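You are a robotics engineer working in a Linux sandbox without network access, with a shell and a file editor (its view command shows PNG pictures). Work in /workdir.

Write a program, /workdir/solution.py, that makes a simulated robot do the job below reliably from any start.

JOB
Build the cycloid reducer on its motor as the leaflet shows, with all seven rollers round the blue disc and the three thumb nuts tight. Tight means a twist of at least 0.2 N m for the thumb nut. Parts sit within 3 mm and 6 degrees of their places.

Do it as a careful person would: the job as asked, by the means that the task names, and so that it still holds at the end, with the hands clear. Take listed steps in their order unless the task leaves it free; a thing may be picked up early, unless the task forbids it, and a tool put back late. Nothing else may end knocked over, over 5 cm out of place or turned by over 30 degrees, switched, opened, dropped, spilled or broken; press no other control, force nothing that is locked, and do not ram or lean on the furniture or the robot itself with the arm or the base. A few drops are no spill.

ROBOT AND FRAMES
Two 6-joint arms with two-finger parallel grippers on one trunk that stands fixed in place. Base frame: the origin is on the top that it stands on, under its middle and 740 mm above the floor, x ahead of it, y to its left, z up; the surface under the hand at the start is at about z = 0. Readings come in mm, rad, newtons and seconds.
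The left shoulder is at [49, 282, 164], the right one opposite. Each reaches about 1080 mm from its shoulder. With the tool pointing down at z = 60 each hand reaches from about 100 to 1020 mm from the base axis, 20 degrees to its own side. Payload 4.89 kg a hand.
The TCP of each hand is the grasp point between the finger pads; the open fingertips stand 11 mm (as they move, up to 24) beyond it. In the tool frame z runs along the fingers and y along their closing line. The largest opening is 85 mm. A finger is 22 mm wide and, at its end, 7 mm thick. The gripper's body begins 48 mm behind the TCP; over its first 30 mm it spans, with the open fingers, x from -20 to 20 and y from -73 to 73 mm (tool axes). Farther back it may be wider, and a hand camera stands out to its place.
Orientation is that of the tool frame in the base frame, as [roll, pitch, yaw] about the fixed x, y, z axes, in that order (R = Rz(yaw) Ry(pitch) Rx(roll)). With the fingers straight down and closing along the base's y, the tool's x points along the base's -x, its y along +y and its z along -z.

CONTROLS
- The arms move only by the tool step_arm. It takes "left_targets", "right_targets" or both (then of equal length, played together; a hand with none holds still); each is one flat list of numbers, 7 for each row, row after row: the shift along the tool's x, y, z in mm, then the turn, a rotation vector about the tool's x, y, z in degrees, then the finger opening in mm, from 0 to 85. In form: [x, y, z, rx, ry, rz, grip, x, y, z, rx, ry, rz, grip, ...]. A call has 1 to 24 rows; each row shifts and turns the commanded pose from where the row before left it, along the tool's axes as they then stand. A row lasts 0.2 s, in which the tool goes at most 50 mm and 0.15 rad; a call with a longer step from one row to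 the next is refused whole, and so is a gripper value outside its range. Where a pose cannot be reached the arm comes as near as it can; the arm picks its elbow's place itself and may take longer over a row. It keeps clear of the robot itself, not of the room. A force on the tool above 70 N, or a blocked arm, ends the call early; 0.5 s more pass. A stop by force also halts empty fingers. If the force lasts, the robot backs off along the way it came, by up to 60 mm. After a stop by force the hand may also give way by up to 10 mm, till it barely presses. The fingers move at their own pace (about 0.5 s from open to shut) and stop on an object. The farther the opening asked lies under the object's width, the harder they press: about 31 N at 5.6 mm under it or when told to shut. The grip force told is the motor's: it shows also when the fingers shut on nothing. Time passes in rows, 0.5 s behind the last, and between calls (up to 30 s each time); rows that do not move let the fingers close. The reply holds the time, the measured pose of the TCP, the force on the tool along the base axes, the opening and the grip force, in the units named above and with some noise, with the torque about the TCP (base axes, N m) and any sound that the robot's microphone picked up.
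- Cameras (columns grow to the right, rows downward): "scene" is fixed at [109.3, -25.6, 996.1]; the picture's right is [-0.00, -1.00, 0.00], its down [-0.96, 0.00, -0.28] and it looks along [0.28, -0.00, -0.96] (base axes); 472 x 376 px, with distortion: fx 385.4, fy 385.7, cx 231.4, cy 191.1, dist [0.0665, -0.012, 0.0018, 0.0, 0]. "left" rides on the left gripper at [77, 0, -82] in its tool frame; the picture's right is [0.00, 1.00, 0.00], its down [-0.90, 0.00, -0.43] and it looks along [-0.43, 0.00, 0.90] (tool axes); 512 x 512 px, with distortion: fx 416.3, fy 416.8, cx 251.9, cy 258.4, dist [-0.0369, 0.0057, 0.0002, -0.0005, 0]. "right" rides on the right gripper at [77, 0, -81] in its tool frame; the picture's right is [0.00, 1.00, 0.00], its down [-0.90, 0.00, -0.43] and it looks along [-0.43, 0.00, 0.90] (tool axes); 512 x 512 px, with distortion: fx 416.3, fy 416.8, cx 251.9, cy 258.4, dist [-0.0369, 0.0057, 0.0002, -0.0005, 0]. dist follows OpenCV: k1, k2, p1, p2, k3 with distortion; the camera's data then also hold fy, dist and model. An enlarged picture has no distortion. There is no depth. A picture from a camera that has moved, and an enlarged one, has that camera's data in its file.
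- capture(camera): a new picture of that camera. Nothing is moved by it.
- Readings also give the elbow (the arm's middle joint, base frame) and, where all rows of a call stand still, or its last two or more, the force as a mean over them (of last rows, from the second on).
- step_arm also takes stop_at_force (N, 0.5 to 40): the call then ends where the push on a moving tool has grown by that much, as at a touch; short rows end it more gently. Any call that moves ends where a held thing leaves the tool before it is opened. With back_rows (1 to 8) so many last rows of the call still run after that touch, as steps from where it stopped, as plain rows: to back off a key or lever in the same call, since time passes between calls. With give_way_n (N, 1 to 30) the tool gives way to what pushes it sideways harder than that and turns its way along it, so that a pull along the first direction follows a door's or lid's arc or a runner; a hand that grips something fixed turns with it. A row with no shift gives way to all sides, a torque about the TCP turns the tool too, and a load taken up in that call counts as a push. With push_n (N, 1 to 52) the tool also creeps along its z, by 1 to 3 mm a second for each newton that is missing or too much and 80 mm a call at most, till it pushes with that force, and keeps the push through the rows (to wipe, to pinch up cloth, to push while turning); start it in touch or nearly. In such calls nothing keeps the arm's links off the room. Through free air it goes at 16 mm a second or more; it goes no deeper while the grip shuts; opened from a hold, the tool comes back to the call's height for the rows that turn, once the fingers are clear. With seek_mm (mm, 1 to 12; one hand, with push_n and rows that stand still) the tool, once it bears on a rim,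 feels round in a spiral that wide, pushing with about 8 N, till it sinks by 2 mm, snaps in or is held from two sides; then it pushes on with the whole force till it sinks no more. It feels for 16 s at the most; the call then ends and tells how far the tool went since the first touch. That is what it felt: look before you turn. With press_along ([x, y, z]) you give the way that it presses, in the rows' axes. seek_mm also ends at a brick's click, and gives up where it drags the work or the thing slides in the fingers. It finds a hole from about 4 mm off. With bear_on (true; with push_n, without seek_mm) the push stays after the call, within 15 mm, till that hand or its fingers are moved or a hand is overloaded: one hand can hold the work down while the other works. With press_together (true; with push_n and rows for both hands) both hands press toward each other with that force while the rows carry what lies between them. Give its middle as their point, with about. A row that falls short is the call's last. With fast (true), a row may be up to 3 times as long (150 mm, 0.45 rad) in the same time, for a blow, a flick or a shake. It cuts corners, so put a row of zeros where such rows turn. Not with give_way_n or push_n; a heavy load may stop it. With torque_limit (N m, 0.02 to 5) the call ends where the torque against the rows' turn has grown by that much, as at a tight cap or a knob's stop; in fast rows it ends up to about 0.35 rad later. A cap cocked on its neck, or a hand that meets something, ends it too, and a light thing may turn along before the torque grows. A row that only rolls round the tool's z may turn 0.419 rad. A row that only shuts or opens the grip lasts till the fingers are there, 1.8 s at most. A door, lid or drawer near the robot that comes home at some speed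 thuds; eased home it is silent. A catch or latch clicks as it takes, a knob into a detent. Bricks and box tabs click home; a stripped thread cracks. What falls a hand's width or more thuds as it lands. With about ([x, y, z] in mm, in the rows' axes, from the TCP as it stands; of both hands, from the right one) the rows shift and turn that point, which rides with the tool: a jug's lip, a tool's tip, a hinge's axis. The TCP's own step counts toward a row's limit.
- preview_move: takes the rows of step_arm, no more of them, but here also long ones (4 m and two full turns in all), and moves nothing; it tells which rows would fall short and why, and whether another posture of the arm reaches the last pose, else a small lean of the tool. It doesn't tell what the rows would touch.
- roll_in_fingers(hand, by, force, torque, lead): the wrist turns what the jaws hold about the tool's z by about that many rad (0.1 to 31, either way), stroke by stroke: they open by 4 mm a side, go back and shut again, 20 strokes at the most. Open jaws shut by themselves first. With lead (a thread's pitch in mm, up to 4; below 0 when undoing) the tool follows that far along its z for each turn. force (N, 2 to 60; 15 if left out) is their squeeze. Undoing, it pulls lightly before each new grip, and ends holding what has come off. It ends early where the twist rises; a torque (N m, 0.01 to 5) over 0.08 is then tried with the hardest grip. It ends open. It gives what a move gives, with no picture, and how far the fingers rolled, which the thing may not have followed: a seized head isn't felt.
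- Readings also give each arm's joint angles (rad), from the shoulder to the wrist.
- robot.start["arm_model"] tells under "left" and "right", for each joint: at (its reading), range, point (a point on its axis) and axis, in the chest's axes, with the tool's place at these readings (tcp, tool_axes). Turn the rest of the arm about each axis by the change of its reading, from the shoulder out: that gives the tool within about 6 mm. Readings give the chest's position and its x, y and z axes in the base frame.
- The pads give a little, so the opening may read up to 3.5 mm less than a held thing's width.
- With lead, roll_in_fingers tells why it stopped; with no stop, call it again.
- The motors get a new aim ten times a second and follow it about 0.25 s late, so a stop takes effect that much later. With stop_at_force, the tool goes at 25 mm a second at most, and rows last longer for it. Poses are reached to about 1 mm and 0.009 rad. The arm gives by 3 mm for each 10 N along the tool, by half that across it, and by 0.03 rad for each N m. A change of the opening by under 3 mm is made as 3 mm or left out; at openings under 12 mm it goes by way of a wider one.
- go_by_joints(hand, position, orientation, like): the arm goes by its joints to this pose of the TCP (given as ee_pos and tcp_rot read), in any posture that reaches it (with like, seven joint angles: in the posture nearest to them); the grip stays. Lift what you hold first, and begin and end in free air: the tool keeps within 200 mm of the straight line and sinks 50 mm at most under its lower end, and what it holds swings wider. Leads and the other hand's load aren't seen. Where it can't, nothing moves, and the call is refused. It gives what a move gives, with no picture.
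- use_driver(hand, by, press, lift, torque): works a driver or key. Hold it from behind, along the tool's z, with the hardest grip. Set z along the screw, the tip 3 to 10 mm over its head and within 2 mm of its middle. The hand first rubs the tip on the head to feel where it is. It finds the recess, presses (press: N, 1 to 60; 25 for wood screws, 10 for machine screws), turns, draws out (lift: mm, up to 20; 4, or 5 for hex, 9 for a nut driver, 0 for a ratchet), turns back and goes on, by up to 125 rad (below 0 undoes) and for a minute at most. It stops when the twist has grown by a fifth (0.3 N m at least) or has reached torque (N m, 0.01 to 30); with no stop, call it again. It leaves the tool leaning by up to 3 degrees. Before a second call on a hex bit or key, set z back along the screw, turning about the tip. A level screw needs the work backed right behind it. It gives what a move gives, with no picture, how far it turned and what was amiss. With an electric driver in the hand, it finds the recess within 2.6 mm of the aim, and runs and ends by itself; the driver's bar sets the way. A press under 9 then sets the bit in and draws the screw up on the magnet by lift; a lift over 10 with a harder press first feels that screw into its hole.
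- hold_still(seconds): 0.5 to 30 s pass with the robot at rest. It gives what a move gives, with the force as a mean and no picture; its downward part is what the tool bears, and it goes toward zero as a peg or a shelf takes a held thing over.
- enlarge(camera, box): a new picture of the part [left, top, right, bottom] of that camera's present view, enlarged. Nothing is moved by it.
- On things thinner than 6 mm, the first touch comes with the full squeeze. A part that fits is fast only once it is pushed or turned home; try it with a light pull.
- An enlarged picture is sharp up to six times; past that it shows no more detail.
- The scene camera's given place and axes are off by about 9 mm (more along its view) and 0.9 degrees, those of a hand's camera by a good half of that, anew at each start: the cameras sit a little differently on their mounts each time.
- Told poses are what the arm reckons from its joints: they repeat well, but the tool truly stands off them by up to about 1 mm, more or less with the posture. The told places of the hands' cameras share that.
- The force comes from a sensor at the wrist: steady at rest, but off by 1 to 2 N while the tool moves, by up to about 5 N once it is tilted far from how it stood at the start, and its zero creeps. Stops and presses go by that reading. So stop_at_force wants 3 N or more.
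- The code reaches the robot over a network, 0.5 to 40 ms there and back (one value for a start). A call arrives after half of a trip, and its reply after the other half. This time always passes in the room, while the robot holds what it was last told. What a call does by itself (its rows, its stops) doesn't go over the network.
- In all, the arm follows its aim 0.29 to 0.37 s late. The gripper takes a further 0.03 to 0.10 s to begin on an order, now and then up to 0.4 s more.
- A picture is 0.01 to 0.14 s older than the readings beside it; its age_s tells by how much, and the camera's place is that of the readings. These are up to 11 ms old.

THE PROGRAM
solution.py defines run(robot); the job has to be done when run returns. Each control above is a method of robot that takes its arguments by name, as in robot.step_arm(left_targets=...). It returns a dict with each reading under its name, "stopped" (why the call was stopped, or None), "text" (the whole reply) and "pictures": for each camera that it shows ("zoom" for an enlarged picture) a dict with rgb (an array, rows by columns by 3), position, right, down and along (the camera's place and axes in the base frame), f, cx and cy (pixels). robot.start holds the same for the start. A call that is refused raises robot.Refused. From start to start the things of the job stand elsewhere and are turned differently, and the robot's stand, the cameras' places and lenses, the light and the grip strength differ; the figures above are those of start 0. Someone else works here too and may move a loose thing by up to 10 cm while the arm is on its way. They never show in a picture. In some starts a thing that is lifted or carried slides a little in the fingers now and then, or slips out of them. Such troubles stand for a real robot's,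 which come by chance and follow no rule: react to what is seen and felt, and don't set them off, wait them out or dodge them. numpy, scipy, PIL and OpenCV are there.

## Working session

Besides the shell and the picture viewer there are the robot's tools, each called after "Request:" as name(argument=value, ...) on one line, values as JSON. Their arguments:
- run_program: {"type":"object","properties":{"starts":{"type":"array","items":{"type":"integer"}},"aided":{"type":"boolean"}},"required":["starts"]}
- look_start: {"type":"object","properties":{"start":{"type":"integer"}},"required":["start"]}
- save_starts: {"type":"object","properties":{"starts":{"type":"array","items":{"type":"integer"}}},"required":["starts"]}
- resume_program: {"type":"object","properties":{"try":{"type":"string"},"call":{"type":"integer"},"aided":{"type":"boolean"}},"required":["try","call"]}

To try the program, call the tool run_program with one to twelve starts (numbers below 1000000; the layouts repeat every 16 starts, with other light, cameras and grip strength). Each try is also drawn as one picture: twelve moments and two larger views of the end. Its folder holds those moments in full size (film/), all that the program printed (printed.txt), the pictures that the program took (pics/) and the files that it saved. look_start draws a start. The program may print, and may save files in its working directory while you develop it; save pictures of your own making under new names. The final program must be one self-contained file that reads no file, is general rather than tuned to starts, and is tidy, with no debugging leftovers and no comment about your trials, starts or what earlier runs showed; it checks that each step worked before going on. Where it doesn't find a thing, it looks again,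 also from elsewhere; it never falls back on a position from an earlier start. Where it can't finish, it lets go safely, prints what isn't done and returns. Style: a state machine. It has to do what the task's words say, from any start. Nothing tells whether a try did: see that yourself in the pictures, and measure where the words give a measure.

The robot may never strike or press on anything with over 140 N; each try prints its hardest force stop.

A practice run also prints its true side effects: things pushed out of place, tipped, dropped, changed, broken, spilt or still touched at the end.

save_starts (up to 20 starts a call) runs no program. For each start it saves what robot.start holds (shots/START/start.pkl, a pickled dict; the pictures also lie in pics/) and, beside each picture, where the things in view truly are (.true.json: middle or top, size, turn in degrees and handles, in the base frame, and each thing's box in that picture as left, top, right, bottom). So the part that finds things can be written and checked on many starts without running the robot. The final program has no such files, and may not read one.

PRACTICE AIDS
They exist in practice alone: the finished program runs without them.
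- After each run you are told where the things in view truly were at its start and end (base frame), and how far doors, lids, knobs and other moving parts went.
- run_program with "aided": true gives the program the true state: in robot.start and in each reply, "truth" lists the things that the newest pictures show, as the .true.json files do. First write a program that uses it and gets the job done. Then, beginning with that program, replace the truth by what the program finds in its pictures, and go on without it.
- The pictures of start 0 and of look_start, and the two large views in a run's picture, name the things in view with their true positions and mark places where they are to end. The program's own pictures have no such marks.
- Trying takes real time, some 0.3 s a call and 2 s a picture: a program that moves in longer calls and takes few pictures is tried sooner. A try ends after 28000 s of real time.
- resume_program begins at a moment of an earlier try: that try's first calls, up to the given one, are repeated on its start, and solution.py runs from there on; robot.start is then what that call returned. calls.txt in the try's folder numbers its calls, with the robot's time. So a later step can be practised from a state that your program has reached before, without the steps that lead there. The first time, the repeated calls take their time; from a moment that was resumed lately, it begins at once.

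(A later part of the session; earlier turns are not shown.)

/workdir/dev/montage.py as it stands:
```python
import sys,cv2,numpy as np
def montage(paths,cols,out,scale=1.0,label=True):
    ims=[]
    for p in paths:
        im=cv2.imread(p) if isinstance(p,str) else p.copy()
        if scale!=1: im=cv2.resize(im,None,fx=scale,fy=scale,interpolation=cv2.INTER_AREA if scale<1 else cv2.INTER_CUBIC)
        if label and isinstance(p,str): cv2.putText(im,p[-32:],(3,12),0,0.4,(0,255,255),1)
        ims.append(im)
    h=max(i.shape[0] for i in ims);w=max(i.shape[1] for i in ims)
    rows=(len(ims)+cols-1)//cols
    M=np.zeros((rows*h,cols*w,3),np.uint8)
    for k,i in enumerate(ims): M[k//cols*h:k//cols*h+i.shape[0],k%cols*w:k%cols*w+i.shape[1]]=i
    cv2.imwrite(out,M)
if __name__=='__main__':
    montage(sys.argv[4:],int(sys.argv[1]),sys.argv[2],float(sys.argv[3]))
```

Request:
run_program(starts=[0,2], aided=true)

```text
start 0: the program ran to its end; ended at 32 s after 42 calls; force stops 0; side effects: none; picture: runs/007_start0/film.png
truly, at the start (base frame, mm): reducer housing middle [301.0, -78.0, 46.0], turned 9.0 degrees; eccentric cam middle [92.0, -222.0, 6.0], turned -167.0 degrees; cam bearing middle [555.0, -180.0, 6.0], turned 137.0 degrees; lobed disc middle [403.0, -321.0, 5.0], turned 45.0 degrees; steel roller middle [143.0, 79.0, 15.0], turned 6.0 degrees; steel roller middle [438.0, 120.0, 15.0], turned 156.0 degrees; steel roller middle [220.0, 309.0, 15.0], turned 96.0 degrees; steel roller middle [262.0, 292.0, 15.0], turned 43.0 degrees; steel roller middle [400.0, 89.0, 15.0], turned 2.0 degrees; steel roller middle [434.0, 86.0, 15.0], turned 95.0 degrees; steel roller middle [385.0, 49.0, 15.0], turned -180.0 degrees;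 output flange middle [116.0, -118.0, 20.0], turned -6.0 degrees; reducer cover middle [392.0, 250.0, 8.0], turned 92.0 degrees; output bearing middle [297.0, -319.0, 6.0], turned 86.0 degrees; thumb nut middle [186.0, -129.0, 7.0], turned -178.0 degrees; thumb nut middle [351.0, -188.0, 7.0], turned -45.0 degrees
truly, at the end (base frame, mm): reducer housing middle [301.0, -78.0, 46.0], turned 9.0 degrees; eccentric cam middle [92.0, -222.0, 6.0], turned -167.0 degrees; cam bearing middle [555.0, -180.0, 6.0], turned 137.0 degrees; lobed disc middle [403.0, -321.0, 5.0], turned 45.0 degrees; steel roller middle [143.0, 79.0, 15.0], turned 6.0 degrees; steel roller middle [438.0, 120.0, 15.0], turned 156.0 degrees; steel roller middle [220.0, 309.0, 15.0], turned 96.0 degrees; steel roller middle [262.0, 292.0, 15.0], turned 43.0 degrees; steel roller middle [400.0, 89.0, 15.0], turned 2.0 degrees; steel roller middle [434.0, 86.0, 15.0], turned 95.0 degrees; steel roller middle [385.0, 49.0, 15.0], turned -180.0 degrees; output flange middle [116.0, -118.0, 20.0], turned -6.0 degrees; reducer cover middle [392.0, 250.0, 8.0], turned 92.0 degrees; output bearing middle [297.0, -319.0, 6.0], turned 86.0 degrees; thumb nut middle [186.0, -129.0, 7.0], turned -178.0 degrees; thumb nut middle [351.0, -188.0, 7.0], turned -45.0 degrees
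left 400 330 True True [0. 0. 0.]
left 400 40 True True [-0.6 -0.4  0.6]
left 130 130 True True [-0.6 -0.1  0.4]
right 400 -330 True True [0. 0. 0.]
right 400 -40 True True [ 1.2 -0.6 -0.5]
right 130 -130 True True [ 0.8 -1.  -0.3]

start 2: the program ran to its end; ended at 31 s after 42 calls; force stops 0; side effects: none; picture: runs/007_start2/film.png
truly, at the start (base frame, mm): reducer housing middle [249.0, 76.0, 46.0], turned -124.0 degrees; eccentric cam middle [309.0, -110.0, 6.0], turned -35.0 degrees; steel roller middle [2.0, 102.0, 15.0], turned 9.0 degrees; steel roller middle [129.0, -15.0, 15.0], turned -81.0 degrees; steel roller middle [311.0, 198.0, 15.0], turned 56.0 degrees; steel roller middle [172.0, -83.0, 15.0], turned 115.0 degrees; steel roller middle [107.0, 158.0, 15.0], turned 9.0 degrees; steel roller middle [120.0, 240.0, 15.0], turned -13.0 degrees; steel roller middle [251.0, 237.0, 15.0], turned -63.0 degrees; output flange middle [94.0, -136.0, 20.0], turned -120.0 degrees; reducer cover middle [319.0, 400.0, 8.0], turned -141.0 degrees; output bearing middle [411.0, -49.0, 6.0], turned 99.0 degrees; thumb nut middle [118.0, 31.0, 7.0], turned -159.0 degrees; thumb nut middle [409.0, 122.0, 7.0], turned -139.0 degrees; thumb nut middle [256.0, -67.0, 7.0], turned 150.0 degrees; reducer leaflet middle [563.0, 104.0, 133.0], turned -88.0 degrees
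truly, at the end (base frame, mm): reducer housing middle [249.0, 76.0, 46.0], turned -124.0 degrees; eccentric cam middle [309.0, -110.0, 6.0], turned -35.0 degrees; lobed disc middle [340.0, -268.0, 5.0], turned 68.0 degrees; steel roller middle [2.0, 102.0, 15.0], turned 9.0 degrees; steel roller middle [129.0, -15.0, 15.0], turned -81.0 degrees; steel roller middle [311.0, 198.0, 15.0], turned 56.0 degrees; steel roller middle [172.0, -83.0, 15.0], turned 115.0 degrees; steel roller middle [107.0, 158.0, 15.0], turned 9.0 degrees; steel roller middle [120.0, 240.0, 15.0], turned -13.0 degrees; steel roller middle [251.0, 237.0, 15.0], turned -63.0 degrees; output flange middle [94.0, -136.0, 20.0], turned -120.0 degrees; reducer cover middle [319.0, 400.0, 8.0], turned -141.0 degrees; output bearing middle [411.0, -49.0, 6.0], turned 99.0 degrees; thumb nut middle [118.0, 31.0, 7.0], turned -159.0 degrees; thumb nut middle [409.0, 122.0, 7.0], turned -139.0 degrees; thumb nut middle [256.0, -67.0, 7.0], turned 150.0 degrees
left 400 330 True True [0. 0. 0.]
left 400 40 True True [ 0.5 -0.6  0.7]
left 130 130 True True [ 0.7 -0.2  0.9]
right 400 -330 True True [0. 0. 0.]
right 400 -40 True True [ 0.5  1.3 -0.4]
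right 130 -130 True True [ 0.1  1.2 -0.3]
```

```bash
cd /workdir; ls runs; cat > dev/t.py <<'E'
import sys,glob,pickle; sys.path.insert(0,'dev')
from montage import montage
import numpy as np
out,truth=pickle.load(open(sorted(glob.glob('runs/*_start2/survey.pkl'))[-1],'rb'))
ims=[]
for k in range(0,len(out),4):
    a=[o[1]['rgb'][...,::-1] for o in out[k:k+4]]; ims.append(np.vstack([np.hstack(a[:2]),np.hstack(a[2:])]))
montage(ims,3,'dev/m1.png',.6); print(len(truth),[t['name'] for t in truth])
E
python3 dev/t.py
```

```text
002_start0
003_start0
004_start0
005_start0
006_start0
007_start0
007_start2
20 ['reducer housing', 'eccentric cam', 'steel roller', 'steel roller', 'steel roller', 'steel roller', 'steel roller', 'steel roller', 'steel roller', 'output flange', 'reducer cover', 'output bearing', 'thumb nut', 'thumb nut', 'thumb nut', 'reducer leaflet', 'lobed disc', 'roller holder', 'relay', 'cam bearing']
```

View /workdir/dev/m1.png

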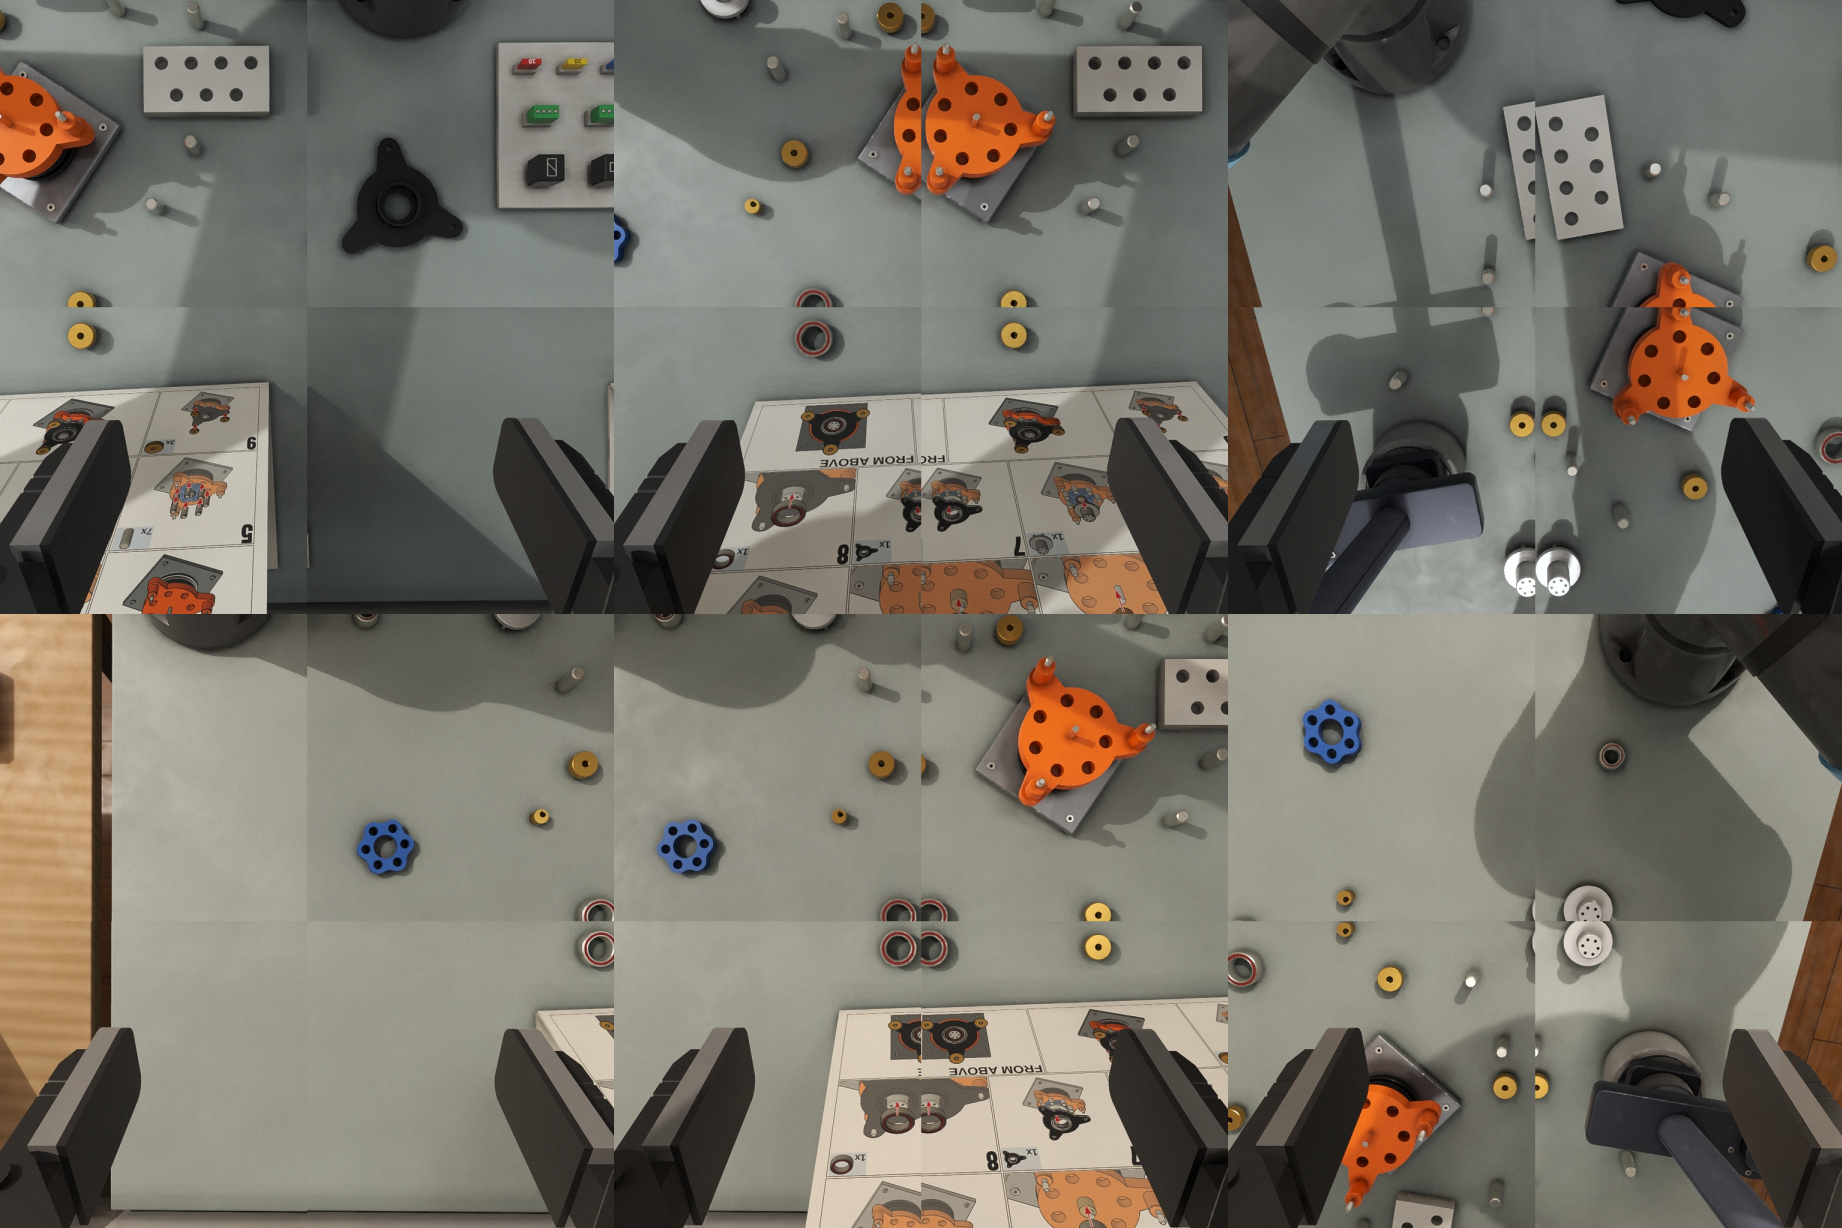

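```bash
cd /workdir; sed -i 's/ok=h.can_go(T); print(h.name,x,y,ok, h.go(T) if ok else .., np.round(h.bias,1))/ok=h.can_go(T) and h.go(T)\n            if not ok: print("no",h.name,x,y)/' solution.py; tail -12 solution.py
```

```text
        h.go(shift(z=400-h.aim[2,3])@h.aim)
    park=lambda h: upright(430,h.side*480,400,0)@DOWN
    for h in H.values(): h.go(park(h))
    for h in H.values():
        s=h.side
        for x,y,yaw,lean in ((400,s*330,0,0),(400,s*40,0,0),(130,s*130,-s*100,10)):
            T=view_pose((x,y,0),480,yaw,lean); ok=h.can_go(T) and h.go(T)
            if not ok: print("no",h.name,x,y)
            if ok:
                for box in ([0,0,270,270],[242,0,512,270],[0,242,270,512],[242,242,512,512]): h.enlarge(box)
        h.go(park(h))
    pickle.dump((out,list(truth.values())),open('survey.pkl','wb'))
```

Request:
run_program(starts=[1,3,4,5,6,7,8], aided=true)

```text
start 1: the program ran to its end; ended at 31 s after 42 calls; force stops 0; side effects: none; picture: runs/008_start1/film.png
truly, at the start (base frame, mm): reducer housing middle [277.0, -114.0, 46.0], turned 165.0 degrees; eccentric cam middle [151.0, -212.0, 6.0], turned -63.0 degrees; cam bearing middle [299.0, -241.0, 6.0], turned -128.0 degrees; lobed disc middle [325.0, -398.0, 5.0], turned 108.0 degrees; steel roller middle [462.0, -65.0, 15.0], turned 141.0 degrees; steel roller middle [312.0, 106.0, 15.0], turned 127.0 degrees; steel roller middle [457.0, 24.0, 15.0], turned 141.0 degrees; steel roller middle [260.0, 262.0, 15.0], turned 161.0 degrees; steel roller middle [165.0, 154.0, 15.0], turned 60.0 degrees; steel roller middle [407.0, -100.0, 15.0], turned -136.0 degrees; steel roller middle [382.0, -16.0, 15.0], turned -156.0 degrees; output flange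 middle [26.0, -147.0, 20.0], turned 70.0 degrees; reducer cover middle [410.0, 157.0, 8.0], turned 104.0 degrees; output bearing middle [418.0, -282.0, 6.0], turned -74.0 degrees; thumb nut middle [433.0, -171.0, 7.0], turned 6.0 degrees; thumb nut middle [342.0, -311.0, 7.0], turned -177.0 degrees
truly, at the end (base frame, mm): reducer housing middle [277.0, -114.0, 46.0], turned 165.0 degrees; eccentric cam middle [151.0, -212.0, 6.0], turned -63.0 degrees; cam bearing middle [299.0, -241.0, 6.0], turned -128.0 degrees; lobed disc middle [325.0, -398.0, 5.0], turned 108.0 degrees; steel roller middle [462.0, -65.0, 15.0], turned 141.0 degrees; steel roller middle [312.0, 106.0, 15.0], turned 127.0 degrees; steel roller middle [457.0, 24.0, 15.0], turned 141.0 degrees; steel roller middle [260.0, 262.0, 15.0], turned 161.0 degrees; steel roller middle [165.0, 154.0, 15.0], turned 60.0 degrees; steel roller middle [407.0, -100.0, 15.0], turned -136.0 degrees; steel roller middle [382.0, -16.0, 15.0], turned -156.0 degrees; output flange middle [26.0, -147.0, 20.0], turned 70.0 degrees; reducer cover middle [410.0, 157.0, 8.0], turned 104.0 degrees; output bearing middle [418.0, -282.0, 6.0], turned -74.0 degrees; thumb nut middle [433.0, -171.0, 7.0], turned 6.0 degrees; thumb nut middle [342.0, -311.0, 7.0], turned -177.0 degrees

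start 3: the program ran to its end; ended at 31 s after 42 calls; force stops 0; side effects: none; picture: runs/008_start3/film.png
truly, at the start (base frame, mm): reducer housing middle [289.0, -3.0, 46.0], turned -100.0 degrees; eccentric cam middle [340.0, -290.0, 6.0], turned 140.0 degrees; cam bearing middle [105.0, -37.0, 6.0], turned 145.0 degrees; lobed disc middle [179.0, -143.0, 5.0], turned -168.0 degrees; steel roller middle [298.0, 157.0, 15.0], turned -17.0 degrees; steel roller middle [414.0, 179.0, 15.0], turned 53.0 degrees; steel roller middle [471.0, 61.0, 15.0], turned -49.0 degrees; steel roller middle [347.0, 324.0, 15.0], turned -74.0 degrees; output flange middle [265.0, -167.0, 20.0], turned -3.0 degrees; reducer cover middle [43.0, 167.0, 8.0], turned 90.0 degrees; output bearing middle [256.0, -378.0, 6.0], turned 14.0 degrees; thumb nut middle [335.0, -109.0, 7.0], turned -110.0 degrees; thumb nut middle [341.0, 128.0, 7.0], turned 93.0 degrees; thumb nut middle [433.0, 127.0, 7.0], turned -143.0 degrees; reducer leaflet middle [618.0, 38.0, 133.0], turned -92.0 degrees; relay middle [330.0, 503.0, 24.0], turned 0.0 degrees
truly, at the end (base frame, mm): reducer housing middle [289.0, -3.0, 46.0], turned -100.0 degrees; eccentric cam middle [340.0, -290.0, 6.0], turned 140.0 degrees; cam bearing middle [105.0, -37.0, 6.0], turned 145.0 degrees; lobed disc middle [179.0, -143.0, 5.0], turned -168.0 degrees; steel roller middle [298.0, 157.0, 15.0], turned -17.0 degrees; steel roller middle [414.0, 179.0, 15.0], turned 53.0 degrees; steel roller middle [471.0, 61.0, 15.0], turned -49.0 degrees; steel roller middle [347.0, 324.0, 15.0], turned -74.0 degrees; output flange middle [265.0, -167.0, 20.0], turned -3.0 degrees; reducer cover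 middle [43.0, 167.0, 8.0], turned 90.0 degrees; output bearing middle [256.0, -378.0, 6.0], turned 14.0 degrees; thumb nut middle [335.0, -109.0, 7.0], turned -110.0 degrees; thumb nut middle [341.0, 128.0, 7.0], turned 93.0 degrees; thumb nut middle [433.0, 127.0, 7.0], turned -143.0 degrees; relay middle [330.0, 503.0, 24.0], turned 0.0 degrees; relay middle [330.0, 567.0, 24.0], turned -90.0 degrees

start 4: the program ran to its end; ended at 31 s after 42 calls; force stops 0; side effects: none; picture: runs/008_start4/film.png
truly, at the start (base frame, mm): reducer housing middle [292.0, -9.0, 46.0], turned -88.0 degrees; cam bearing middle [293.0, -128.0, 6.0], turned -68.0 degrees; lobed disc middle [331.0, -348.0, 5.0], turned 21.0 degrees; steel roller middle [428.0, 98.0, 15.0], turned 121.0 degrees; steel roller middle [394.0, 94.0, 15.0], turned 121.0 degrees; output flange middle [428.0, -55.0, 20.0], turned 25.0 degrees; reducer cover middle [405.0, 286.0, 8.0], turned 23.0 degrees; output bearing middle [319.0, -259.0, 6.0], turned 169.0 degrees; thumb nut middle [191.0, -71.0, 7.0], turned -100.0 degrees; thumb nut middle [246.0, -113.0, 7.0], turned -167.0 degrees; thumb nut middle [178.0, -256.0, 7.0], turned -34.0 degrees; reducer leaflet middle [612.0, -16.0, 133.0], turned -91.0 degrees; relay middle [330.0, 453.0, 24.0], turned 0.0 degrees; terminal block middle [273.0, 453.0, 20.0], turned -90.0 degrees; relay middle [330.0, 517.0, 24.0], turned -90.0 degrees; roller holder middle [233.0, 150.0, 7.0], turned -90.0 degrees
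truly, at the end (base frame, mm): reducer housing middle [292.0, -9.0, 46.0], turned -88.0 degrees; cam bearing middle [293.0, -128.0, 6.0], turned -68.0 degrees; lobed disc middle [331.0, -348.0, 5.0], turned 21.0 degrees; steel roller middle [428.0, 98.0, 15.0], turned 121.0 degrees; steel roller middle [394.0, 94.0, 15.0], turned 121.0 degrees; steel roller middle [37.0, 99.0, 15.0], turned -180.0 degrees; output flange middle [428.0, -55.0, 20.0], turned 25.0 degrees; reducer cover middle [405.0, 286.0, 8.0], turned 23.0 degrees; output bearing middle [319.0, -259.0, 6.0], turned 169.0 degrees; thumb nut middle [191.0, -71.0, 7.0], turned -100.0 degrees; thumb nut middle [246.0, -113.0, 7.0], turned -167.0 degrees; thumb nut middle [178.0, -256.0, 7.0], turned -34.0 degrees; relay middle [330.0, 453.0, 24.0], turned 0.0 degrees; relay middle [330.0, 517.0, 24.0], turned -90.0 degrees; terminal block middle [273.0, 453.0, 20.0], turned -90.0 degrees; terminal block middle [273.0, 517.0, 20.0], turned -90.0 degrees

start 5: the program ran to its end; ended at 31 s after 42 calls; force stops 0; side effects: none; picture: runs/008_start5/film.png
truly, at the start (base frame, mm): reducer housing middle [287.0, -88.0, 46.0], turned -87.0 degrees; cam bearing middle [228.0, -436.0, 6.0], turned -73.0 degrees; lobed disc middle [33.0, -163.0, 5.0], turned -35.0 degrees; steel roller middle [454.0, 2.0, 15.0], turned -146.0 degrees; steel roller middle [440.0, 148.0, 15.0], turned 14.0 degrees; steel roller middle [444.0, -40.0, 15.0], turned 121.0 degrees; output flange middle [168.0, -146.0, 20.0], turned 89.0 degrees; reducer cover middle [348.0, 104.0, 8.0], turned 99.0 degrees; output bearing middle [380.0, -336.0, 6.0], turned 75.0 degrees; thumb nut middle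 [425.0, -168.0, 7.0], turned 120.0 degrees; thumb nut middle [403.0, -246.0, 7.0], turned 49.0 degrees; thumb nut middle [333.0, -216.0, 7.0], turned 175.0 degrees; reducer leaflet middle [605.0, -76.0, 133.0], turned -90.0 degrees; relay middle [330.0, 403.0, 24.0], turned 0.0 degrees
truly, at the end (base frame, mm): reducer housing middle [287.0, -88.0, 46.0], turned -87.0 degrees; cam bearing middle [228.0, -436.0, 6.0], turned -73.0 degrees; lobed disc middle [33.0, -163.0, 5.0], turned -35.0 degrees; steel roller middle [123.0, -70.0, 15.0], turned 42.0 degrees; steel roller middle [454.0, 2.0, 15.0], turned -146.0 degrees; steel roller middle [113.0, -152.0, 15.0], turned 118.0 degrees; steel roller middle [440.0, 148.0, 15.0], turned 14.0 degrees; steel roller middle [444.0, -40.0, 15.0], turned 121.0 degrees; output flange middle [168.0, -146.0, 20.0], turned 89.0 degrees; reducer cover middle [348.0, 104.0, 8.0], turned 99.0 degrees; output bearing middle [380.0, -336.0, 6.0], turned 75.0 degrees; thumb nut middle [425.0, -168.0, 7.0], turned 120.0 degrees; thumb nut middle [403.0, -246.0, 7.0], turned 49.0 degrees; thumb nut middle [333.0, -216.0, 7.0], turned 175.0 degrees; relay middle [330.0, 467.0, 24.0], turned -90.0 degrees; relay middle [330.0, 403.0, 24.0], turned 0.0 degrees

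start 6: the program ran to its end; ended at 32 s after 42 calls; force stops 0; side effects: none; picture: runs/008_start6/film.png
truly, at the start (base frame, mm): reducer housing middle [381.0, -35.0, 46.0], turned 115.0 degrees; eccentric cam middle [429.0, -301.0, 6.0], turned 89.0 degrees; cam bearing middle [225.0, -289.0, 6.0], turned 51.0 degrees; lobed disc middle [110.0, -49.0, 5.0], turned -143.0 degrees; steel roller middle [159.0, 130.0, 15.0], turned 82.0 degrees; steel roller middle [198.0, 42.0, 15.0], turned 68.0 degrees; steel roller middle [11.0, 114.0, 15.0], turned 125.0 degrees; steel roller middle [237.0, -114.0, 15.0], turned -82.0 degrees; steel roller middle [177.0, -46.0, 15.0], turned -41.0 degrees; steel roller middle [141.0, 88.0, 15.0], turned 150.0 degrees; steel roller middle [181.0, 297.0, 15.0], turned -147.0 degrees; output flange middle [289.0, -236.0, 20.0], turned 14.0 degrees; reducer cover middle [410.0, 194.0, 8.0], turned 121.0 degrees; output bearing middle [254.0, -29.0, 6.0], turned 10.0 degrees; thumb nut middle [105.0, 30.0, 7.0], turned 48.0 degrees; thumb nut middle [479.0, -336.0, 7.0], turned -13.0 degrees
truly, at the end (base frame, mm): reducer housing middle [381.0, -35.0, 46.0], turned 115.0 degrees; eccentric cam middle [429.0, -301.0, 6.0], turned 89.0 degrees; cam bearing middle [225.0, -289.0, 6.0], turned 51.0 degrees; lobed disc middle [110.0, -49.0, 5.0], turned -143.0 degrees; steel roller middle [159.0, 130.0, 15.0], turned 82.0 degrees; steel roller middle [198.0, 42.0, 15.0], turned 68.0 degrees; steel roller middle [11.0, 114.0, 15.0], turned 125.0 degrees; steel roller middle [237.0, -114.0, 15.0], turned -82.0 degrees; steel roller middle [177.0, -46.0, 15.0], turned -41.0 degrees; steel roller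 middle [141.0, 88.0, 15.0], turned 150.0 degrees; output flange middle [289.0, -236.0, 20.0], turned 14.0 degrees; reducer cover middle [410.0, 194.0, 8.0], turned 121.0 degrees; output bearing middle [254.0, -29.0, 6.0], turned 10.0 degrees; thumb nut middle [105.0, 30.0, 7.0], turned 48.0 degrees; thumb nut middle [479.0, -336.0, 7.0], turned -13.0 degrees; thumb nut middle [428.0, -160.0, 7.0], turned 167.0 degrees

start 7: the program ran to its end; ended at 31 s after 42 calls; force stops 0; side effects: none; picture: runs/008_start7/film.png
truly, at the start (base frame, mm): reducer housing middle [301.0, -75.0, 46.0], turned -93.0 degrees; eccentric cam middle [185.0, -49.0, 6.0], turned 104.0 degrees; cam bearing middle [45.0, -186.0, 6.0], turned -17.0 degrees; lobed disc middle [150.0, -111.0, 5.0], turned -18.0 degrees; steel roller middle [368.0, 35.0, 15.0], turned 110.0 degrees; steel roller middle [155.0, 194.0, 15.0], turned 107.0 degrees; steel roller middle [454.0, 72.0, 15.0], turned -109.0 degrees; steel roller middle [191.0, 219.0, 15.0], turned 26.0 degrees; steel roller middle [417.0, 59.0, 15.0], turned -86.0 degrees; steel roller middle [153.0, -7.0, 15.0], turned -105.0 degrees; steel roller middle [328.0, 20.0, 15.0], turned -32.0 degrees; output flange middle [244.0, -397.0, 20.0], turned 107.0 degrees; reducer cover middle [378.0, 170.0, 8.0], turned 86.0 degrees; output bearing middle [351.0, -269.0, 6.0], turned 6.0 degrees; thumb nut middle [423.0, -57.0, 7.0], turned -109.0 degrees; thumb nut middle [186.0, -176.0, 7.0], turned -91.0 degrees
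truly, at the end (base frame, mm): reducer housing middle [301.0, -75.0, 46.0], turned -93.0 degrees; eccentric cam middle [185.0, -49.0, 6.0], turned 104.0 degrees; cam bearing middle [45.0, -186.0, 6.0], turned -17.0 degrees; lobed disc middle [150.0, -111.0, 5.0], turned -18.0 degrees; steel roller middle [368.0, 35.0, 15.0], turned 110.0 degrees; steel roller middle [155.0, 194.0, 15.0], turned 107.0 degrees; steel roller middle [454.0, 72.0, 15.0], turned -109.0 degrees; steel roller middle [191.0, 219.0, 15.0], turned 26.0 degrees; steel roller middle [417.0, 59.0, 15.0], turned -86.0 degrees; steel roller middle [153.0, -7.0, 15.0], turned -105.0 degrees; steel roller middle [328.0, 20.0, 15.0], turned -32.0 degrees; output flange middle [244.0, -397.0, 20.0], turned 107.0 degrees; reducer cover middle [378.0, 170.0, 8.0], turned 86.0 degrees; output bearing middle [351.0, -269.0, 6.0], turned 6.0 degrees; thumb nut middle [423.0, -57.0, 7.0], turned -109.0 degrees; thumb nut middle [186.0, -176.0, 7.0], turned -91.0 degrees

start 8: the program ran to its end; ended at 30 s after 42 calls; force stops 0; side effects: none; picture: runs/008_start8/film.png
truly, at the start (base frame, mm): reducer housing middle [296.0, 46.0, 46.0], turned -88.0 degrees; eccentric cam middle [33.0, -199.0, 6.0], turned 64.0 degrees; cam bearing middle [195.0, -269.0, 6.0], turned 70.0 degrees; lobed disc middle [359.0, -108.0, 5.0], turned -14.0 degrees; steel roller middle [194.0, 21.0, 15.0], turned -90.0 degrees; steel roller middle [269.0, 370.0, 15.0], turned -61.0 degrees; steel roller middle [118.0, -28.0, 15.0], turned 62.0 degrees; steel roller middle [408.0, 140.0, 15.0], turned 145.0 degrees; steel roller middle [357.0, 148.0, 15.0], turned 73.0 degrees; steel roller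 middle [167.0, -40.0, 15.0], turned -166.0 degrees; steel roller middle [100.0, 57.0, 15.0], turned -51.0 degrees; output flange middle [318.0, -196.0, 20.0], turned -138.0 degrees; reducer cover middle [466.0, 340.0, 8.0], turned -5.0 degrees; output bearing middle [160.0, -160.0, 6.0], turned 12.0 degrees; thumb nut middle [310.0, 285.0, 7.0], turned -179.0 degrees; thumb nut middle [426.0, -259.0, 7.0], turned 53.0 degrees
truly, at the end (base frame, mm): reducer housing middle [296.0, 46.0, 46.0], turned -88.0 degrees; eccentric cam middle [33.0, -199.0, 6.0], turned 64.0 degrees; cam bearing middle [195.0, -269.0, 6.0], turned 70.0 degrees; lobed disc middle [359.0, -108.0, 5.0], turned -14.0 degrees; steel roller middle [194.0, 21.0, 15.0], turned -90.0 degrees; steel roller middle [269.0, 370.0, 15.0], turned -61.0 degrees; steel roller middle [118.0, -28.0, 15.0], turned 62.0 degrees; steel roller middle [408.0, 140.0, 15.0], turned 145.0 degrees; steel roller middle [357.0, 148.0, 15.0], turned 73.0 degrees; steel roller middle [167.0, -40.0, 15.0], turned -166.0 degrees; steel roller middle [100.0, 57.0, 15.0], turned -51.0 degrees; output flange middle [318.0, -196.0, 20.0], turned -138.0 degrees; reducer cover middle [466.0, 340.0, 8.0], turned -5.0 degrees; output bearing middle [160.0, -160.0, 6.0], turned 12.0 degrees; thumb nut middle [310.0, 285.0, 7.0], turned -179.0 degrees; thumb nut middle [426.0, -259.0, 7.0], turned 53.0 degrees
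```

Request:
run_program(starts=[9,10,11,12,13,14,15], aided=true)

```text
start 9: the program ran to its end; ended at 31 s after 42 calls; force stops 0; side effects: none; picture: runs/009_start9/film.png
truly, at the start (base frame, mm): reducer housing middle [281.0, -47.0, 46.0], turned -87.0 degrees; cam bearing middle [120.0, -239.0, 6.0], turned -5.0 degrees; lobed disc middle [467.0, -343.0, 5.0], turned -14.0 degrees; steel roller middle [436.0, 24.0, 15.0], turned 97.0 degrees; output flange middle [71.0, -141.0, 20.0], turned -95.0 degrees; reducer cover middle [390.0, 202.0, 8.0], turned -156.0 degrees; output bearing middle [368.0, -233.0, 6.0], turned -147.0 degrees; thumb nut middle [98.0, -62.0, 7.0], turned -77.0 degrees; reducer leaflet middle [598.0, 34.0, 133.0], turned -87.0 degrees; roller holder middle [233.0, 100.0, 7.0], turned -90.0 degrees; relay middle [330.0, 403.0, 24.0], turned 0.0 degrees
truly, at the end (base frame, mm): reducer housing middle [281.0, -47.0, 46.0], turned -87.0 degrees; cam bearing middle [120.0, -239.0, 6.0], turned -5.0 degrees; lobed disc middle [467.0, -343.0, 5.0], turned -14.0 degrees; steel roller middle [130.0, -146.0, 15.0], turned -153.0 degrees; steel roller middle [436.0, 24.0, 15.0], turned 97.0 degrees; output flange middle [71.0, -141.0, 20.0], turned -95.0 degrees; reducer cover middle [390.0, 202.0, 8.0], turned -156.0 degrees; output bearing middle [368.0, -233.0, 6.0], turned -147.0 degrees; thumb nut middle [84.0, -308.0, 7.0], turned -98.0 degrees; thumb nut middle [98.0, -62.0, 7.0], turned -77.0 degrees; relay middle [330.0, 467.0, 24.0], turned -90.0 degrees; relay middle [330.0, 403.0, 24.0], turned 0.0 degrees; controller leaflet middle [607.0, 690.0, 133.0], turned -90.0 degrees; fuse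 holder middle [278.0, 435.0, 8.0], turned -90.0 degrees

start 10: the program ran to its end; ended at 31 s after 42 calls; force stops 0; side effects: none; picture: runs/009_start10/film.png
truly, at the start (base frame, mm): reducer housing middle [283.0, -23.0, 46.0], turned -93.0 degrees; eccentric cam middle [308.0, -238.0, 6.0], turned -57.0 degrees; cam bearing middle [462.0, -116.0, 6.0], turned -118.0 degrees; lobed disc middle [161.0, -207.0, 5.0], turned 108.0 degrees; steel roller middle [283.0, 316.0, 15.0], turned 145.0 degrees; steel roller middle [171.0, 188.0, 15.0], turned -60.0 degrees; steel roller middle [431.0, 41.0, 15.0], turned -61.0 degrees; steel roller middle [385.0, 291.0, 15.0], turned 174.0 degrees; steel roller middle [385.0, 34.0, 15.0], turned -159.0 degrees; steel roller middle [169.0, -117.0, 15.0], turned 107.0 degrees; output flange middle [406.0, -212.0, 20.0], turned 113.0 degrees; reducer cover middle [407.0, 160.0, 8.0], turned 3.0 degrees; output bearing middle [282.0, -141.0, 6.0], turned 63.0 degrees; thumb nut middle [349.0, -125.0, 7.0], turned 130.0 degrees; thumb nut middle [415.0, -16.0, 7.0], turned -44.0 degrees; reducer leaflet middle [597.0, 30.0, 133.0], turned -90.0 degrees
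truly, at the end (base frame, mm): reducer housing middle [283.0, -23.0, 46.0], turned -93.0 degrees; eccentric cam middle [308.0, -238.0, 6.0], turned -57.0 degrees; cam bearing middle [462.0, -116.0, 6.0], turned -118.0 degrees; lobed disc middle [161.0, -207.0, 5.0], turned 108.0 degrees; steel roller middle [283.0, 316.0, 15.0], turned 145.0 degrees; steel roller middle [431.0, 41.0, 15.0], turned -61.0 degrees; steel roller middle [385.0, 291.0, 15.0], turned 174.0 degrees; steel roller middle [385.0, 34.0, 15.0], turned -159.0 degrees; output flange middle [406.0, -212.0, 20.0], turned 113.0 degrees; reducer cover middle [407.0, 160.0, 8.0], turned 3.0 degrees; output bearing middle [282.0, -141.0, 6.0], turned 63.0 degrees; thumb nut middle [349.0, -125.0, 7.0], turned 130.0 degrees; thumb nut middle [415.0, -16.0, 7.0], turned -44.0 degrees; relay middle [330.0, 503.0, 24.0], turned 0.0 degrees; relay middle [330.0, 567.0, 24.0], turned -90.0 degrees; terminal block middle [273.0, 503.0, 20.0], turned -90.0 degrees

start 11: the program ran to its end; ended at 31 s after 42 calls; force stops 0; side effects: none; picture: runs/009_start11/film.png
truly, at the start (base frame, mm): reducer housing middle [324.0, -16.0, 46.0], turned 160.0 degrees; eccentric cam middle [211.0, -156.0, 6.0], turned 139.0 degrees; cam bearing middle [348.0, -341.0, 6.0], turned -138.0 degrees; lobed disc middle [137.0, -13.0, 5.0], turned -59.0 degrees; steel roller middle [475.0, 221.0, 15.0], turned 154.0 degrees; steel roller middle [431.0, -82.0, 15.0], turned 58.0 degrees; steel roller middle [86.0, -106.0, 15.0], turned -94.0 degrees; steel roller middle [293.0, 298.0, 15.0], turned -96.0 degrees; output flange middle [350.0, -239.0, 20.0], turned 51.0 degrees; reducer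 cover middle [358.0, 206.0, 8.0], turned 97.0 degrees; output bearing middle [269.0, -191.0, 6.0], turned -6.0 degrees; thumb nut middle [330.0, 104.0, 7.0], turned 114.0 degrees; thumb nut middle [422.0, -322.0, 7.0], turned 81.0 degrees; thumb nut middle [102.0, -221.0, 7.0], turned -58.0 degrees; reducer leaflet middle [615.0, -12.0, 133.0], turned -87.0 degrees
truly, at the end (base frame, mm): reducer housing middle [324.0, -16.0, 46.0], turned 160.0 degrees; eccentric cam middle [211.0, -156.0, 6.0], turned 139.0 degrees; cam bearing middle [348.0, -341.0, 6.0], turned -138.0 degrees; lobed disc middle [137.0, -13.0, 5.0], turned -59.0 degrees; steel roller middle [475.0, 221.0, 15.0], turned 154.0 degrees; steel roller middle [431.0, -82.0, 15.0], turned 58.0 degrees; steel roller middle [88.0, 109.0, 15.0], turned 139.0 degrees; steel roller middle [86.0, -106.0, 15.0], turned -94.0 degrees; steel roller middle [92.0, 159.0, 15.0], turned 66.0 degrees; steel roller middle [293.0, 298.0, 15.0], turned -96.0 degrees; output flange middle [350.0, -239.0, 20.0], turned 51.0 degrees; reducer cover middle [358.0, 206.0, 8.0], turned 97.0 degrees; output bearing middle [269.0, -191.0, 6.0], turned -6.0 degrees; thumb nut middle [330.0, 104.0, 7.0], turned 114.0 degrees; thumb nut middle [422.0, -322.0, 7.0], turned 81.0 degrees; thumb nut middle [102.0, -221.0, 7.0], turned -58.0 degrees

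start 12: the program ran to its end; ended at 32 s after 42 calls; force stops 0; side effects: none; picture: runs/009_start12/film.png
truly, at the start (base frame, mm): reducer housing middle [352.0, -40.0, 46.0], turned -179.0 degrees; cam bearing middle [300.0, -385.0, 6.0], turned 168.0 degrees; lobed disc middle [191.0, -65.0, 5.0], turned -101.0 degrees; output flange middle [302.0, -199.0, 20.0], turned -76.0 degrees; reducer cover middle [333.0, 258.0, 8.0], turned 155.0 degrees; output bearing middle [440.0, -311.0, 6.0], turned 2.0 degrees; thumb nut middle [450.0, -451.0, 7.0], turned -144.0 degrees; thumb nut middle [294.0, -276.0, 7.0], turned -147.0 degrees; reducer leaflet middle [580.0, -61.0, 133.0], turned -89.0 degrees; relay middle [330.0, 403.0, 24.0], turned 0.0 degrees
truly, at the end (base frame, mm): reducer housing middle [352.0, -40.0, 46.0], turned -179.0 degrees; cam bearing middle [300.0, -385.0, 6.0], turned 168.0 degrees; lobed disc middle [191.0, -65.0, 5.0], turned -101.0 degrees; steel roller middle [112.0, -12.0, 15.0], turned -4.0 degrees; steel roller middle [74.0, 129.0, 15.0], turned -133.0 degrees; steel roller middle [76.0, -161.0, 15.0], turned 10.0 degrees; steel roller middle [130.0, -148.0, 15.0], turned -141.0 degrees; output flange middle [302.0, -199.0, 20.0], turned -76.0 degrees; reducer cover middle [333.0, 258.0, 8.0], turned 155.0 degrees; output bearing middle [440.0, -311.0, 6.0], turned 2.0 degrees; thumb nut middle [450.0, -451.0, 7.0], turned -144.0 degrees; thumb nut middle [294.0, -276.0, 7.0], turned -147.0 degrees; thumb nut middle [77.0, -305.0, 7.0], turned -82.0 degrees; relay middle [330.0, 467.0, 24.0], turned -90.0 degrees; relay middle [330.0, 403.0, 24.0], turned 0.0 degrees; controller leaflet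 middle [607.0, 690.0, 133.0], turned -90.0 degrees

start 13: the program ran to its end; ended at 31 s after 42 calls; force stops 0; side effects: none; picture: runs/009_start13/film.png
truly, at the start (base frame, mm): reducer housing middle [293.0, 80.0, 46.0], turned -90.0 degrees; eccentric cam middle [431.0, -95.0, 6.0], turned -166.0 degrees; cam bearing middle [465.0, 45.0, 6.0], turned -4.0 degrees; lobed disc middle [397.0, -33.0, 5.0], turned 173.0 degrees; steel roller middle [137.0, 249.0, 15.0], turned 44.0 degrees; steel roller middle [193.0, 126.0, 15.0], turned -176.0 degrees; steel roller middle [435.0, 200.0, 15.0], turned 165.0 degrees; steel roller middle [141.0, 193.0, 15.0], turned 113.0 degrees; steel roller middle [356.0, 218.0, 15.0], turned -141.0 degrees; steel roller middle [387.0, 156.0, 15.0], turned -1.0 degrees; steel roller middle [129.0, -3.0, 15.0], turned -147.0 degrees; output flange middle [129.0, -177.0, 20.0], turned 146.0 degrees; reducer cover middle [379.0, 348.0, 8.0], turned 97.0 degrees; output bearing middle [368.0, -198.0, 6.0], turned 178.0 degrees; thumb nut middle [317.0, -166.0, 7.0], turned 73.0 degrees; thumb nut middle [277.0, -45.0, 7.0], turned 125.0 degrees
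truly, at the end (base frame, mm): reducer housing middle [293.0, 80.0, 46.0], turned -90.0 degrees; eccentric cam middle [431.0, -95.0, 6.0], turned -166.0 degrees; cam bearing middle [465.0, 45.0, 6.0], turned -4.0 degrees; lobed disc middle [397.0, -33.0, 5.0], turned 173.0 degrees; steel roller middle [137.0, 249.0, 15.0], turned 44.0 degrees; steel roller middle [193.0, 126.0, 15.0], turned -176.0 degrees; steel roller middle [435.0, 200.0, 15.0], turned 165.0 degrees; steel roller middle [141.0, 193.0, 15.0], turned 113.0 degrees; steel roller middle [356.0, 218.0, 15.0], turned -141.0 degrees; steel roller middle [387.0, 156.0, 15.0], turned -1.0 degrees; steel roller middle [129.0, -3.0, 15.0], turned -147.0 degrees; output flange middle [129.0, -177.0, 20.0], turned 146.0 degrees; reducer cover middle [379.0, 348.0, 8.0], turned 97.0 degrees; output bearing middle [368.0, -198.0, 6.0], turned 178.0 degrees; thumb nut middle [317.0, -166.0, 7.0], turned 73.0 degrees; thumb nut middle [277.0, -45.0, 7.0], turned 125.0 degrees

start 14: the program ran to its end; ended at 32 s after 42 calls; force stops 0; side effects: none; picture: runs/009_start14/film.png
truly, at the start (base frame, mm): reducer housing middle [189.0, 61.0, 46.0], turned 13.0 degrees; cam bearing middle [138.0, -205.0, 6.0], turned 58.0 degrees; lobed disc middle [438.0, -119.0, 5.0], turned 146.0 degrees; output flange middle [398.0, -273.0, 20.0], turned -158.0 degrees; reducer cover middle [360.0, 285.0, 8.0], turned 0.0 degrees; output bearing middle [66.0, -73.0, 6.0], turned 67.0 degrees; thumb nut middle [318.0, -238.0, 7.0], turned -20.0 degrees; thumb nut middle [365.0, -72.0, 7.0], turned -165.0 degrees; thumb nut middle [337.0, 55.0, 7.0], turned -68.0 degrees; reducer leaflet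 middle [598.0, 64.0, 133.0], turned -89.0 degrees
truly, at the end (base frame, mm): reducer housing middle [189.0, 61.0, 46.0], turned 13.0 degrees; cam bearing middle [138.0, -205.0, 6.0], turned 58.0 degrees; lobed disc middle [438.0, -119.0, 5.0], turned 146.0 degrees; output flange middle [398.0, -273.0, 20.0], turned -158.0 degrees; reducer cover middle [360.0, 285.0, 8.0], turned 0.0 degrees; output bearing middle [66.0, -73.0, 6.0], turned 67.0 degrees; thumb nut middle [318.0, -238.0, 7.0], turned -20.0 degrees; thumb nut middle [365.0, -72.0, 7.0], turned -165.0 degrees; thumb nut middle [337.0, 55.0, 7.0], turned -68.0 degrees

start 15: the program ran to its end; ended at 32 s after 42 calls; force stops 0; side effects: none; picture: runs/009_start15/film.png
truly, at the start (base frame, mm): reducer housing middle [312.0, -68.0, 46.0], turned -93.0 degrees; eccentric cam middle [401.0, 25.0, 6.0], turned 75.0 degrees; cam bearing middle [148.0, -97.0, 6.0], turned -47.0 degrees; lobed disc middle [311.0, -238.0, 5.0], turned -92.0 degrees; steel roller middle [110.0, -56.0, 15.0], turned 46.0 degrees; steel roller middle [96.0, 84.0, 15.0], turned -174.0 degrees; steel roller middle [410.0, -36.0, 15.0], turned 21.0 degrees; steel roller middle [212.0, -194.0, 15.0], turned 144.0 degrees; steel roller middle [377.0, -165.0, 15.0], turned -137.0 degrees; steel roller middle [214.0, -42.0, 15.0], turned -102.0 degrees; steel roller middle [79.0, -149.0, 15.0], turned -161.0 degrees; output flange middle [401.0, -374.0, 20.0], turned -58.0 degrees; reducer cover middle [398.0, 226.0, 8.0], turned -25.0 degrees; output bearing middle [390.0, -295.0, 6.0], turned 82.0 degrees; thumb nut middle [380.0, -470.0, 7.0], turned -64.0 degrees; thumb nut middle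 [452.0, -77.0, 7.0], turned -79.0 degrees
truly, at the end (base frame, mm): reducer housing middle [312.0, -68.0, 46.0], turned -93.0 degrees; eccentric cam middle [401.0, 25.0, 6.0], turned 75.0 degrees; cam bearing middle [148.0, -97.0, 6.0], turned -47.0 degrees; lobed disc middle [311.0, -238.0, 5.0], turned -92.0 degrees; steel roller middle [110.0, -56.0, 15.0], turned 46.0 degrees; steel roller middle [96.0, 84.0, 15.0], turned -174.0 degrees; steel roller middle [410.0, -36.0, 15.0], turned 21.0 degrees; steel roller middle [212.0, -194.0, 15.0], turned 144.0 degrees; steel roller middle [377.0, -165.0, 15.0], turned -137.0 degrees; steel roller middle [214.0, -42.0, 15.0], turned -102.0 degrees; steel roller middle [79.0, -149.0, 15.0], turned -161.0 degrees; output flange middle [401.0, -374.0, 20.0], turned -58.0 degrees; reducer cover middle [398.0, 226.0, 8.0], turned -25.0 degrees; output bearing middle [390.0, -295.0, 6.0], turned 82.0 degrees; thumb nut middle [380.0, -470.0, 7.0], turned -64.0 degrees; thumb nut middle [452.0, -77.0, 7.0], turned -79.0 degrees
```

```bash
cd /workdir; cat > dev/layouts.py <<'E'
import glob,pickle,numpy as np,json
S={}
for s in range(16):
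    out,truth=pickle.load(open(sorted(glob.glob(f'runs/00[789]_start{s}/survey.pkl'))[-1],'rb')); S[s]=truth
json.dump(S,open('dev/layouts.json','w'))
for s,T in S.items():
    P=[t for t in T if t['name'] in('eccentric cam','cam bearing','lobed disc','steel roller','output flange','reducer cover','output bearing','thumb nut')]
    lf=[t for t in T if t['name']=='reducer leaflet']; ho=[t for t in T if t['name']=='roller holder']
    o=[]
    for t in P:
        c=np.array(t['centre'][:2]); db=min(np.hypot(*(c-[60,420])),np.hypot(*(c-[60,-420]))); dm=np.hypot(*c)
        if db<235: o.append(f"{t['name'].split()[-1]}{c.astype(int)}b{db:.0f}")
        if dm<125: o.append(f"{t['name'].split()[-1]}{c.astype(int)}m{dm:.0f}")
        if lf:
            a=np.radians(lf[0]['yaw']+90); d=c-lf[0]['centre'][:2]; d=np.array([d[0]*np.cos(a)+d[1]*np.sin(a),-d[0]*np.sin(a)+d[1]*np.cos(a)]); e=np.maximum(abs(d)-[96.5,210],0)
            if np.hypot(*e)<50: o.append(f"{t['name'].split()[-1]}{c.astype(int)}L{e.astype(int)}")
    gaps=sorted((round(np.hypot(*(np.array(a['centre'][:2])-b['centre'][:2]))-a['size'][0]/2-b['size'][0]/2),a['name'][-4:],b['name'][-4:]) for i,a in enumerate(P) for b in P[:i])
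    print(s,len(P),lf and (lf[0]['centre'][:2],lf[0]['yaw']),ho and ho[0]['centre'][:2],' '.join(o),gaps[:2])
print({t['name']:t['size'] for T in S.values() for t in T})
E
python3 dev/layouts.py
```

```text
0 15 [] [] cam[  92 -222]b201 roller[220 309]b195 [(22, 'ller', 'ller'), (22, 'ller', 'ller')]
1 15 [] [] cam[ 151 -212]b227 [(41, 'over', 'ller'), (49, ' nut', 'disc')]
2 16 ([563.0, 104.0], -88.0) [183.0, 250.0] roller[  2 102]m102 roller[120 240]b190 nut[118  31]m122 bearing[ 100 -288]b138 [(28, ' nut', 'ller'), (48, ' nut', ' cam')]
3 16 ([618.0, 38.0], -92.0) [233.0, 200.0] bearing[105 -37]m111 bearing[ 256 -378]b200 [(33, ' nut', 'ller'), (34, 'ller', 'ring')]
4 16 ([612.0, -16.0], -91.0) [233.0, 150.0] nut[ 178 -256]b202 roller[37 99]m106 [(22, 'ller', 'ller'), (24, ' nut', 'ring')]
5 16 ([605.0, -76.0], -90.0) [233.0, 100.0] bearing[ 228 -436]b169 [(24, 'ller', 'ange'), (27, 'ller', ' cam')]
6 15 [] [] bearing[ 225 -289]b211 disc[110 -49]m120 roller[ 11 114]m115 roller[181 297]b173 nut[105  30]m109 [(34, 'ller', 'ller'), (35, 'ller', 'disc')]
7 15 [] [] bearing[  45 -186]b234 flange[ 244 -397]b185 [(27, 'ller', 'ller'), (31, 'ller', 'ller')]
8 15 [] [] cam[  33 -199]b223 bearing[ 195 -269]b203 roller[269 370]b215 roller[118 -28]m121 roller[100  57]m115 [(38, 'ller', 'ller'), (40, 'ller', 'ller')]
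9 16 ([598.0, 34.0], -87.0) [233.0, 100.0] bearing[ 120 -239]b191 nut[ 98 -62]m116 roller[203 237]b232 nut[  84 -308]b115 [(20, 'ller', 'ller'), (28, 'ller', 'ange')]
10 16 ([597.0, 30.0], -90.0) [233.0, 200.0] bearing[ 462 -116]L[38  0] roller[ 90 261]b162 nut[ 103 -296]b131 [(35, 'ller', 'ller'), (37, ' nut', 'ring')]
11 16 ([615.0, -12.0], -87.0) [233.0, 150.0] roller[475 221]L[31 30] nut[ 102 -221]b203 [(30, ' nut', 'over'), (38, 'ller', 'ller')]
12 16 ([580.0, -61.0], -89.0) [233.0, 100.0] roller[112 -12]m113 nut[  77 -305]b116 [(31, 'ller', 'disc'), (39, ' nut', 'ange')]
13 15 [] [] roller[137 249]b188 [(29, ' nut', 'ring'), (37, 'disc', ' cam')]
14 16 ([598.0, 64.0], -89.0) [233.0, 250.0] bearing[ 138 -205]b229 bearing[ 66 -73]m98 [(23, 'ller', ' cam'), (23, 'ller', 'ller')]
15 15 [] [] roller[110 -56]m123 [(36, 'ring', 'ange'), (38, 'ller', 'ring')]
{'reducer housing': [126.0, 131.0, 92.0], 'eccentric cam': [15.0, 15.0, 12.0], 'cam bearing': [24.0, 24.0, 12.0], 'lobed disc': [53.0, 58.0, 10.0], 'steel roller': [12.0, 12.0, 30.0], 'output flange': [50.0, 50.0, 40.0], 'reducer cover': [126.0, 113.0, 16.0], 'output bearing': [37.0, 37.0, 12.0], 'thumb nut': [26.0, 26.0, 14.0], 'reducer leaflet': [420.0, 193.0, 265.0], 'roller holder': [126.0, 66.0, 14.0], 'relay': [26.0, 26.0, 32.0], 'terminal block': [25.0, 13.0, 22.0], 'red fuse': [19.0, 6.0, 19.0], 'fuse holder': [140.0, 170.0, 16.0], 'yellow fuse': [19.0, 6.0, 19.0], 'blue fuse': [19.0, 6.0, 19.0], 'controller leaflet': [420.0, 193.0, 265.0]}
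```

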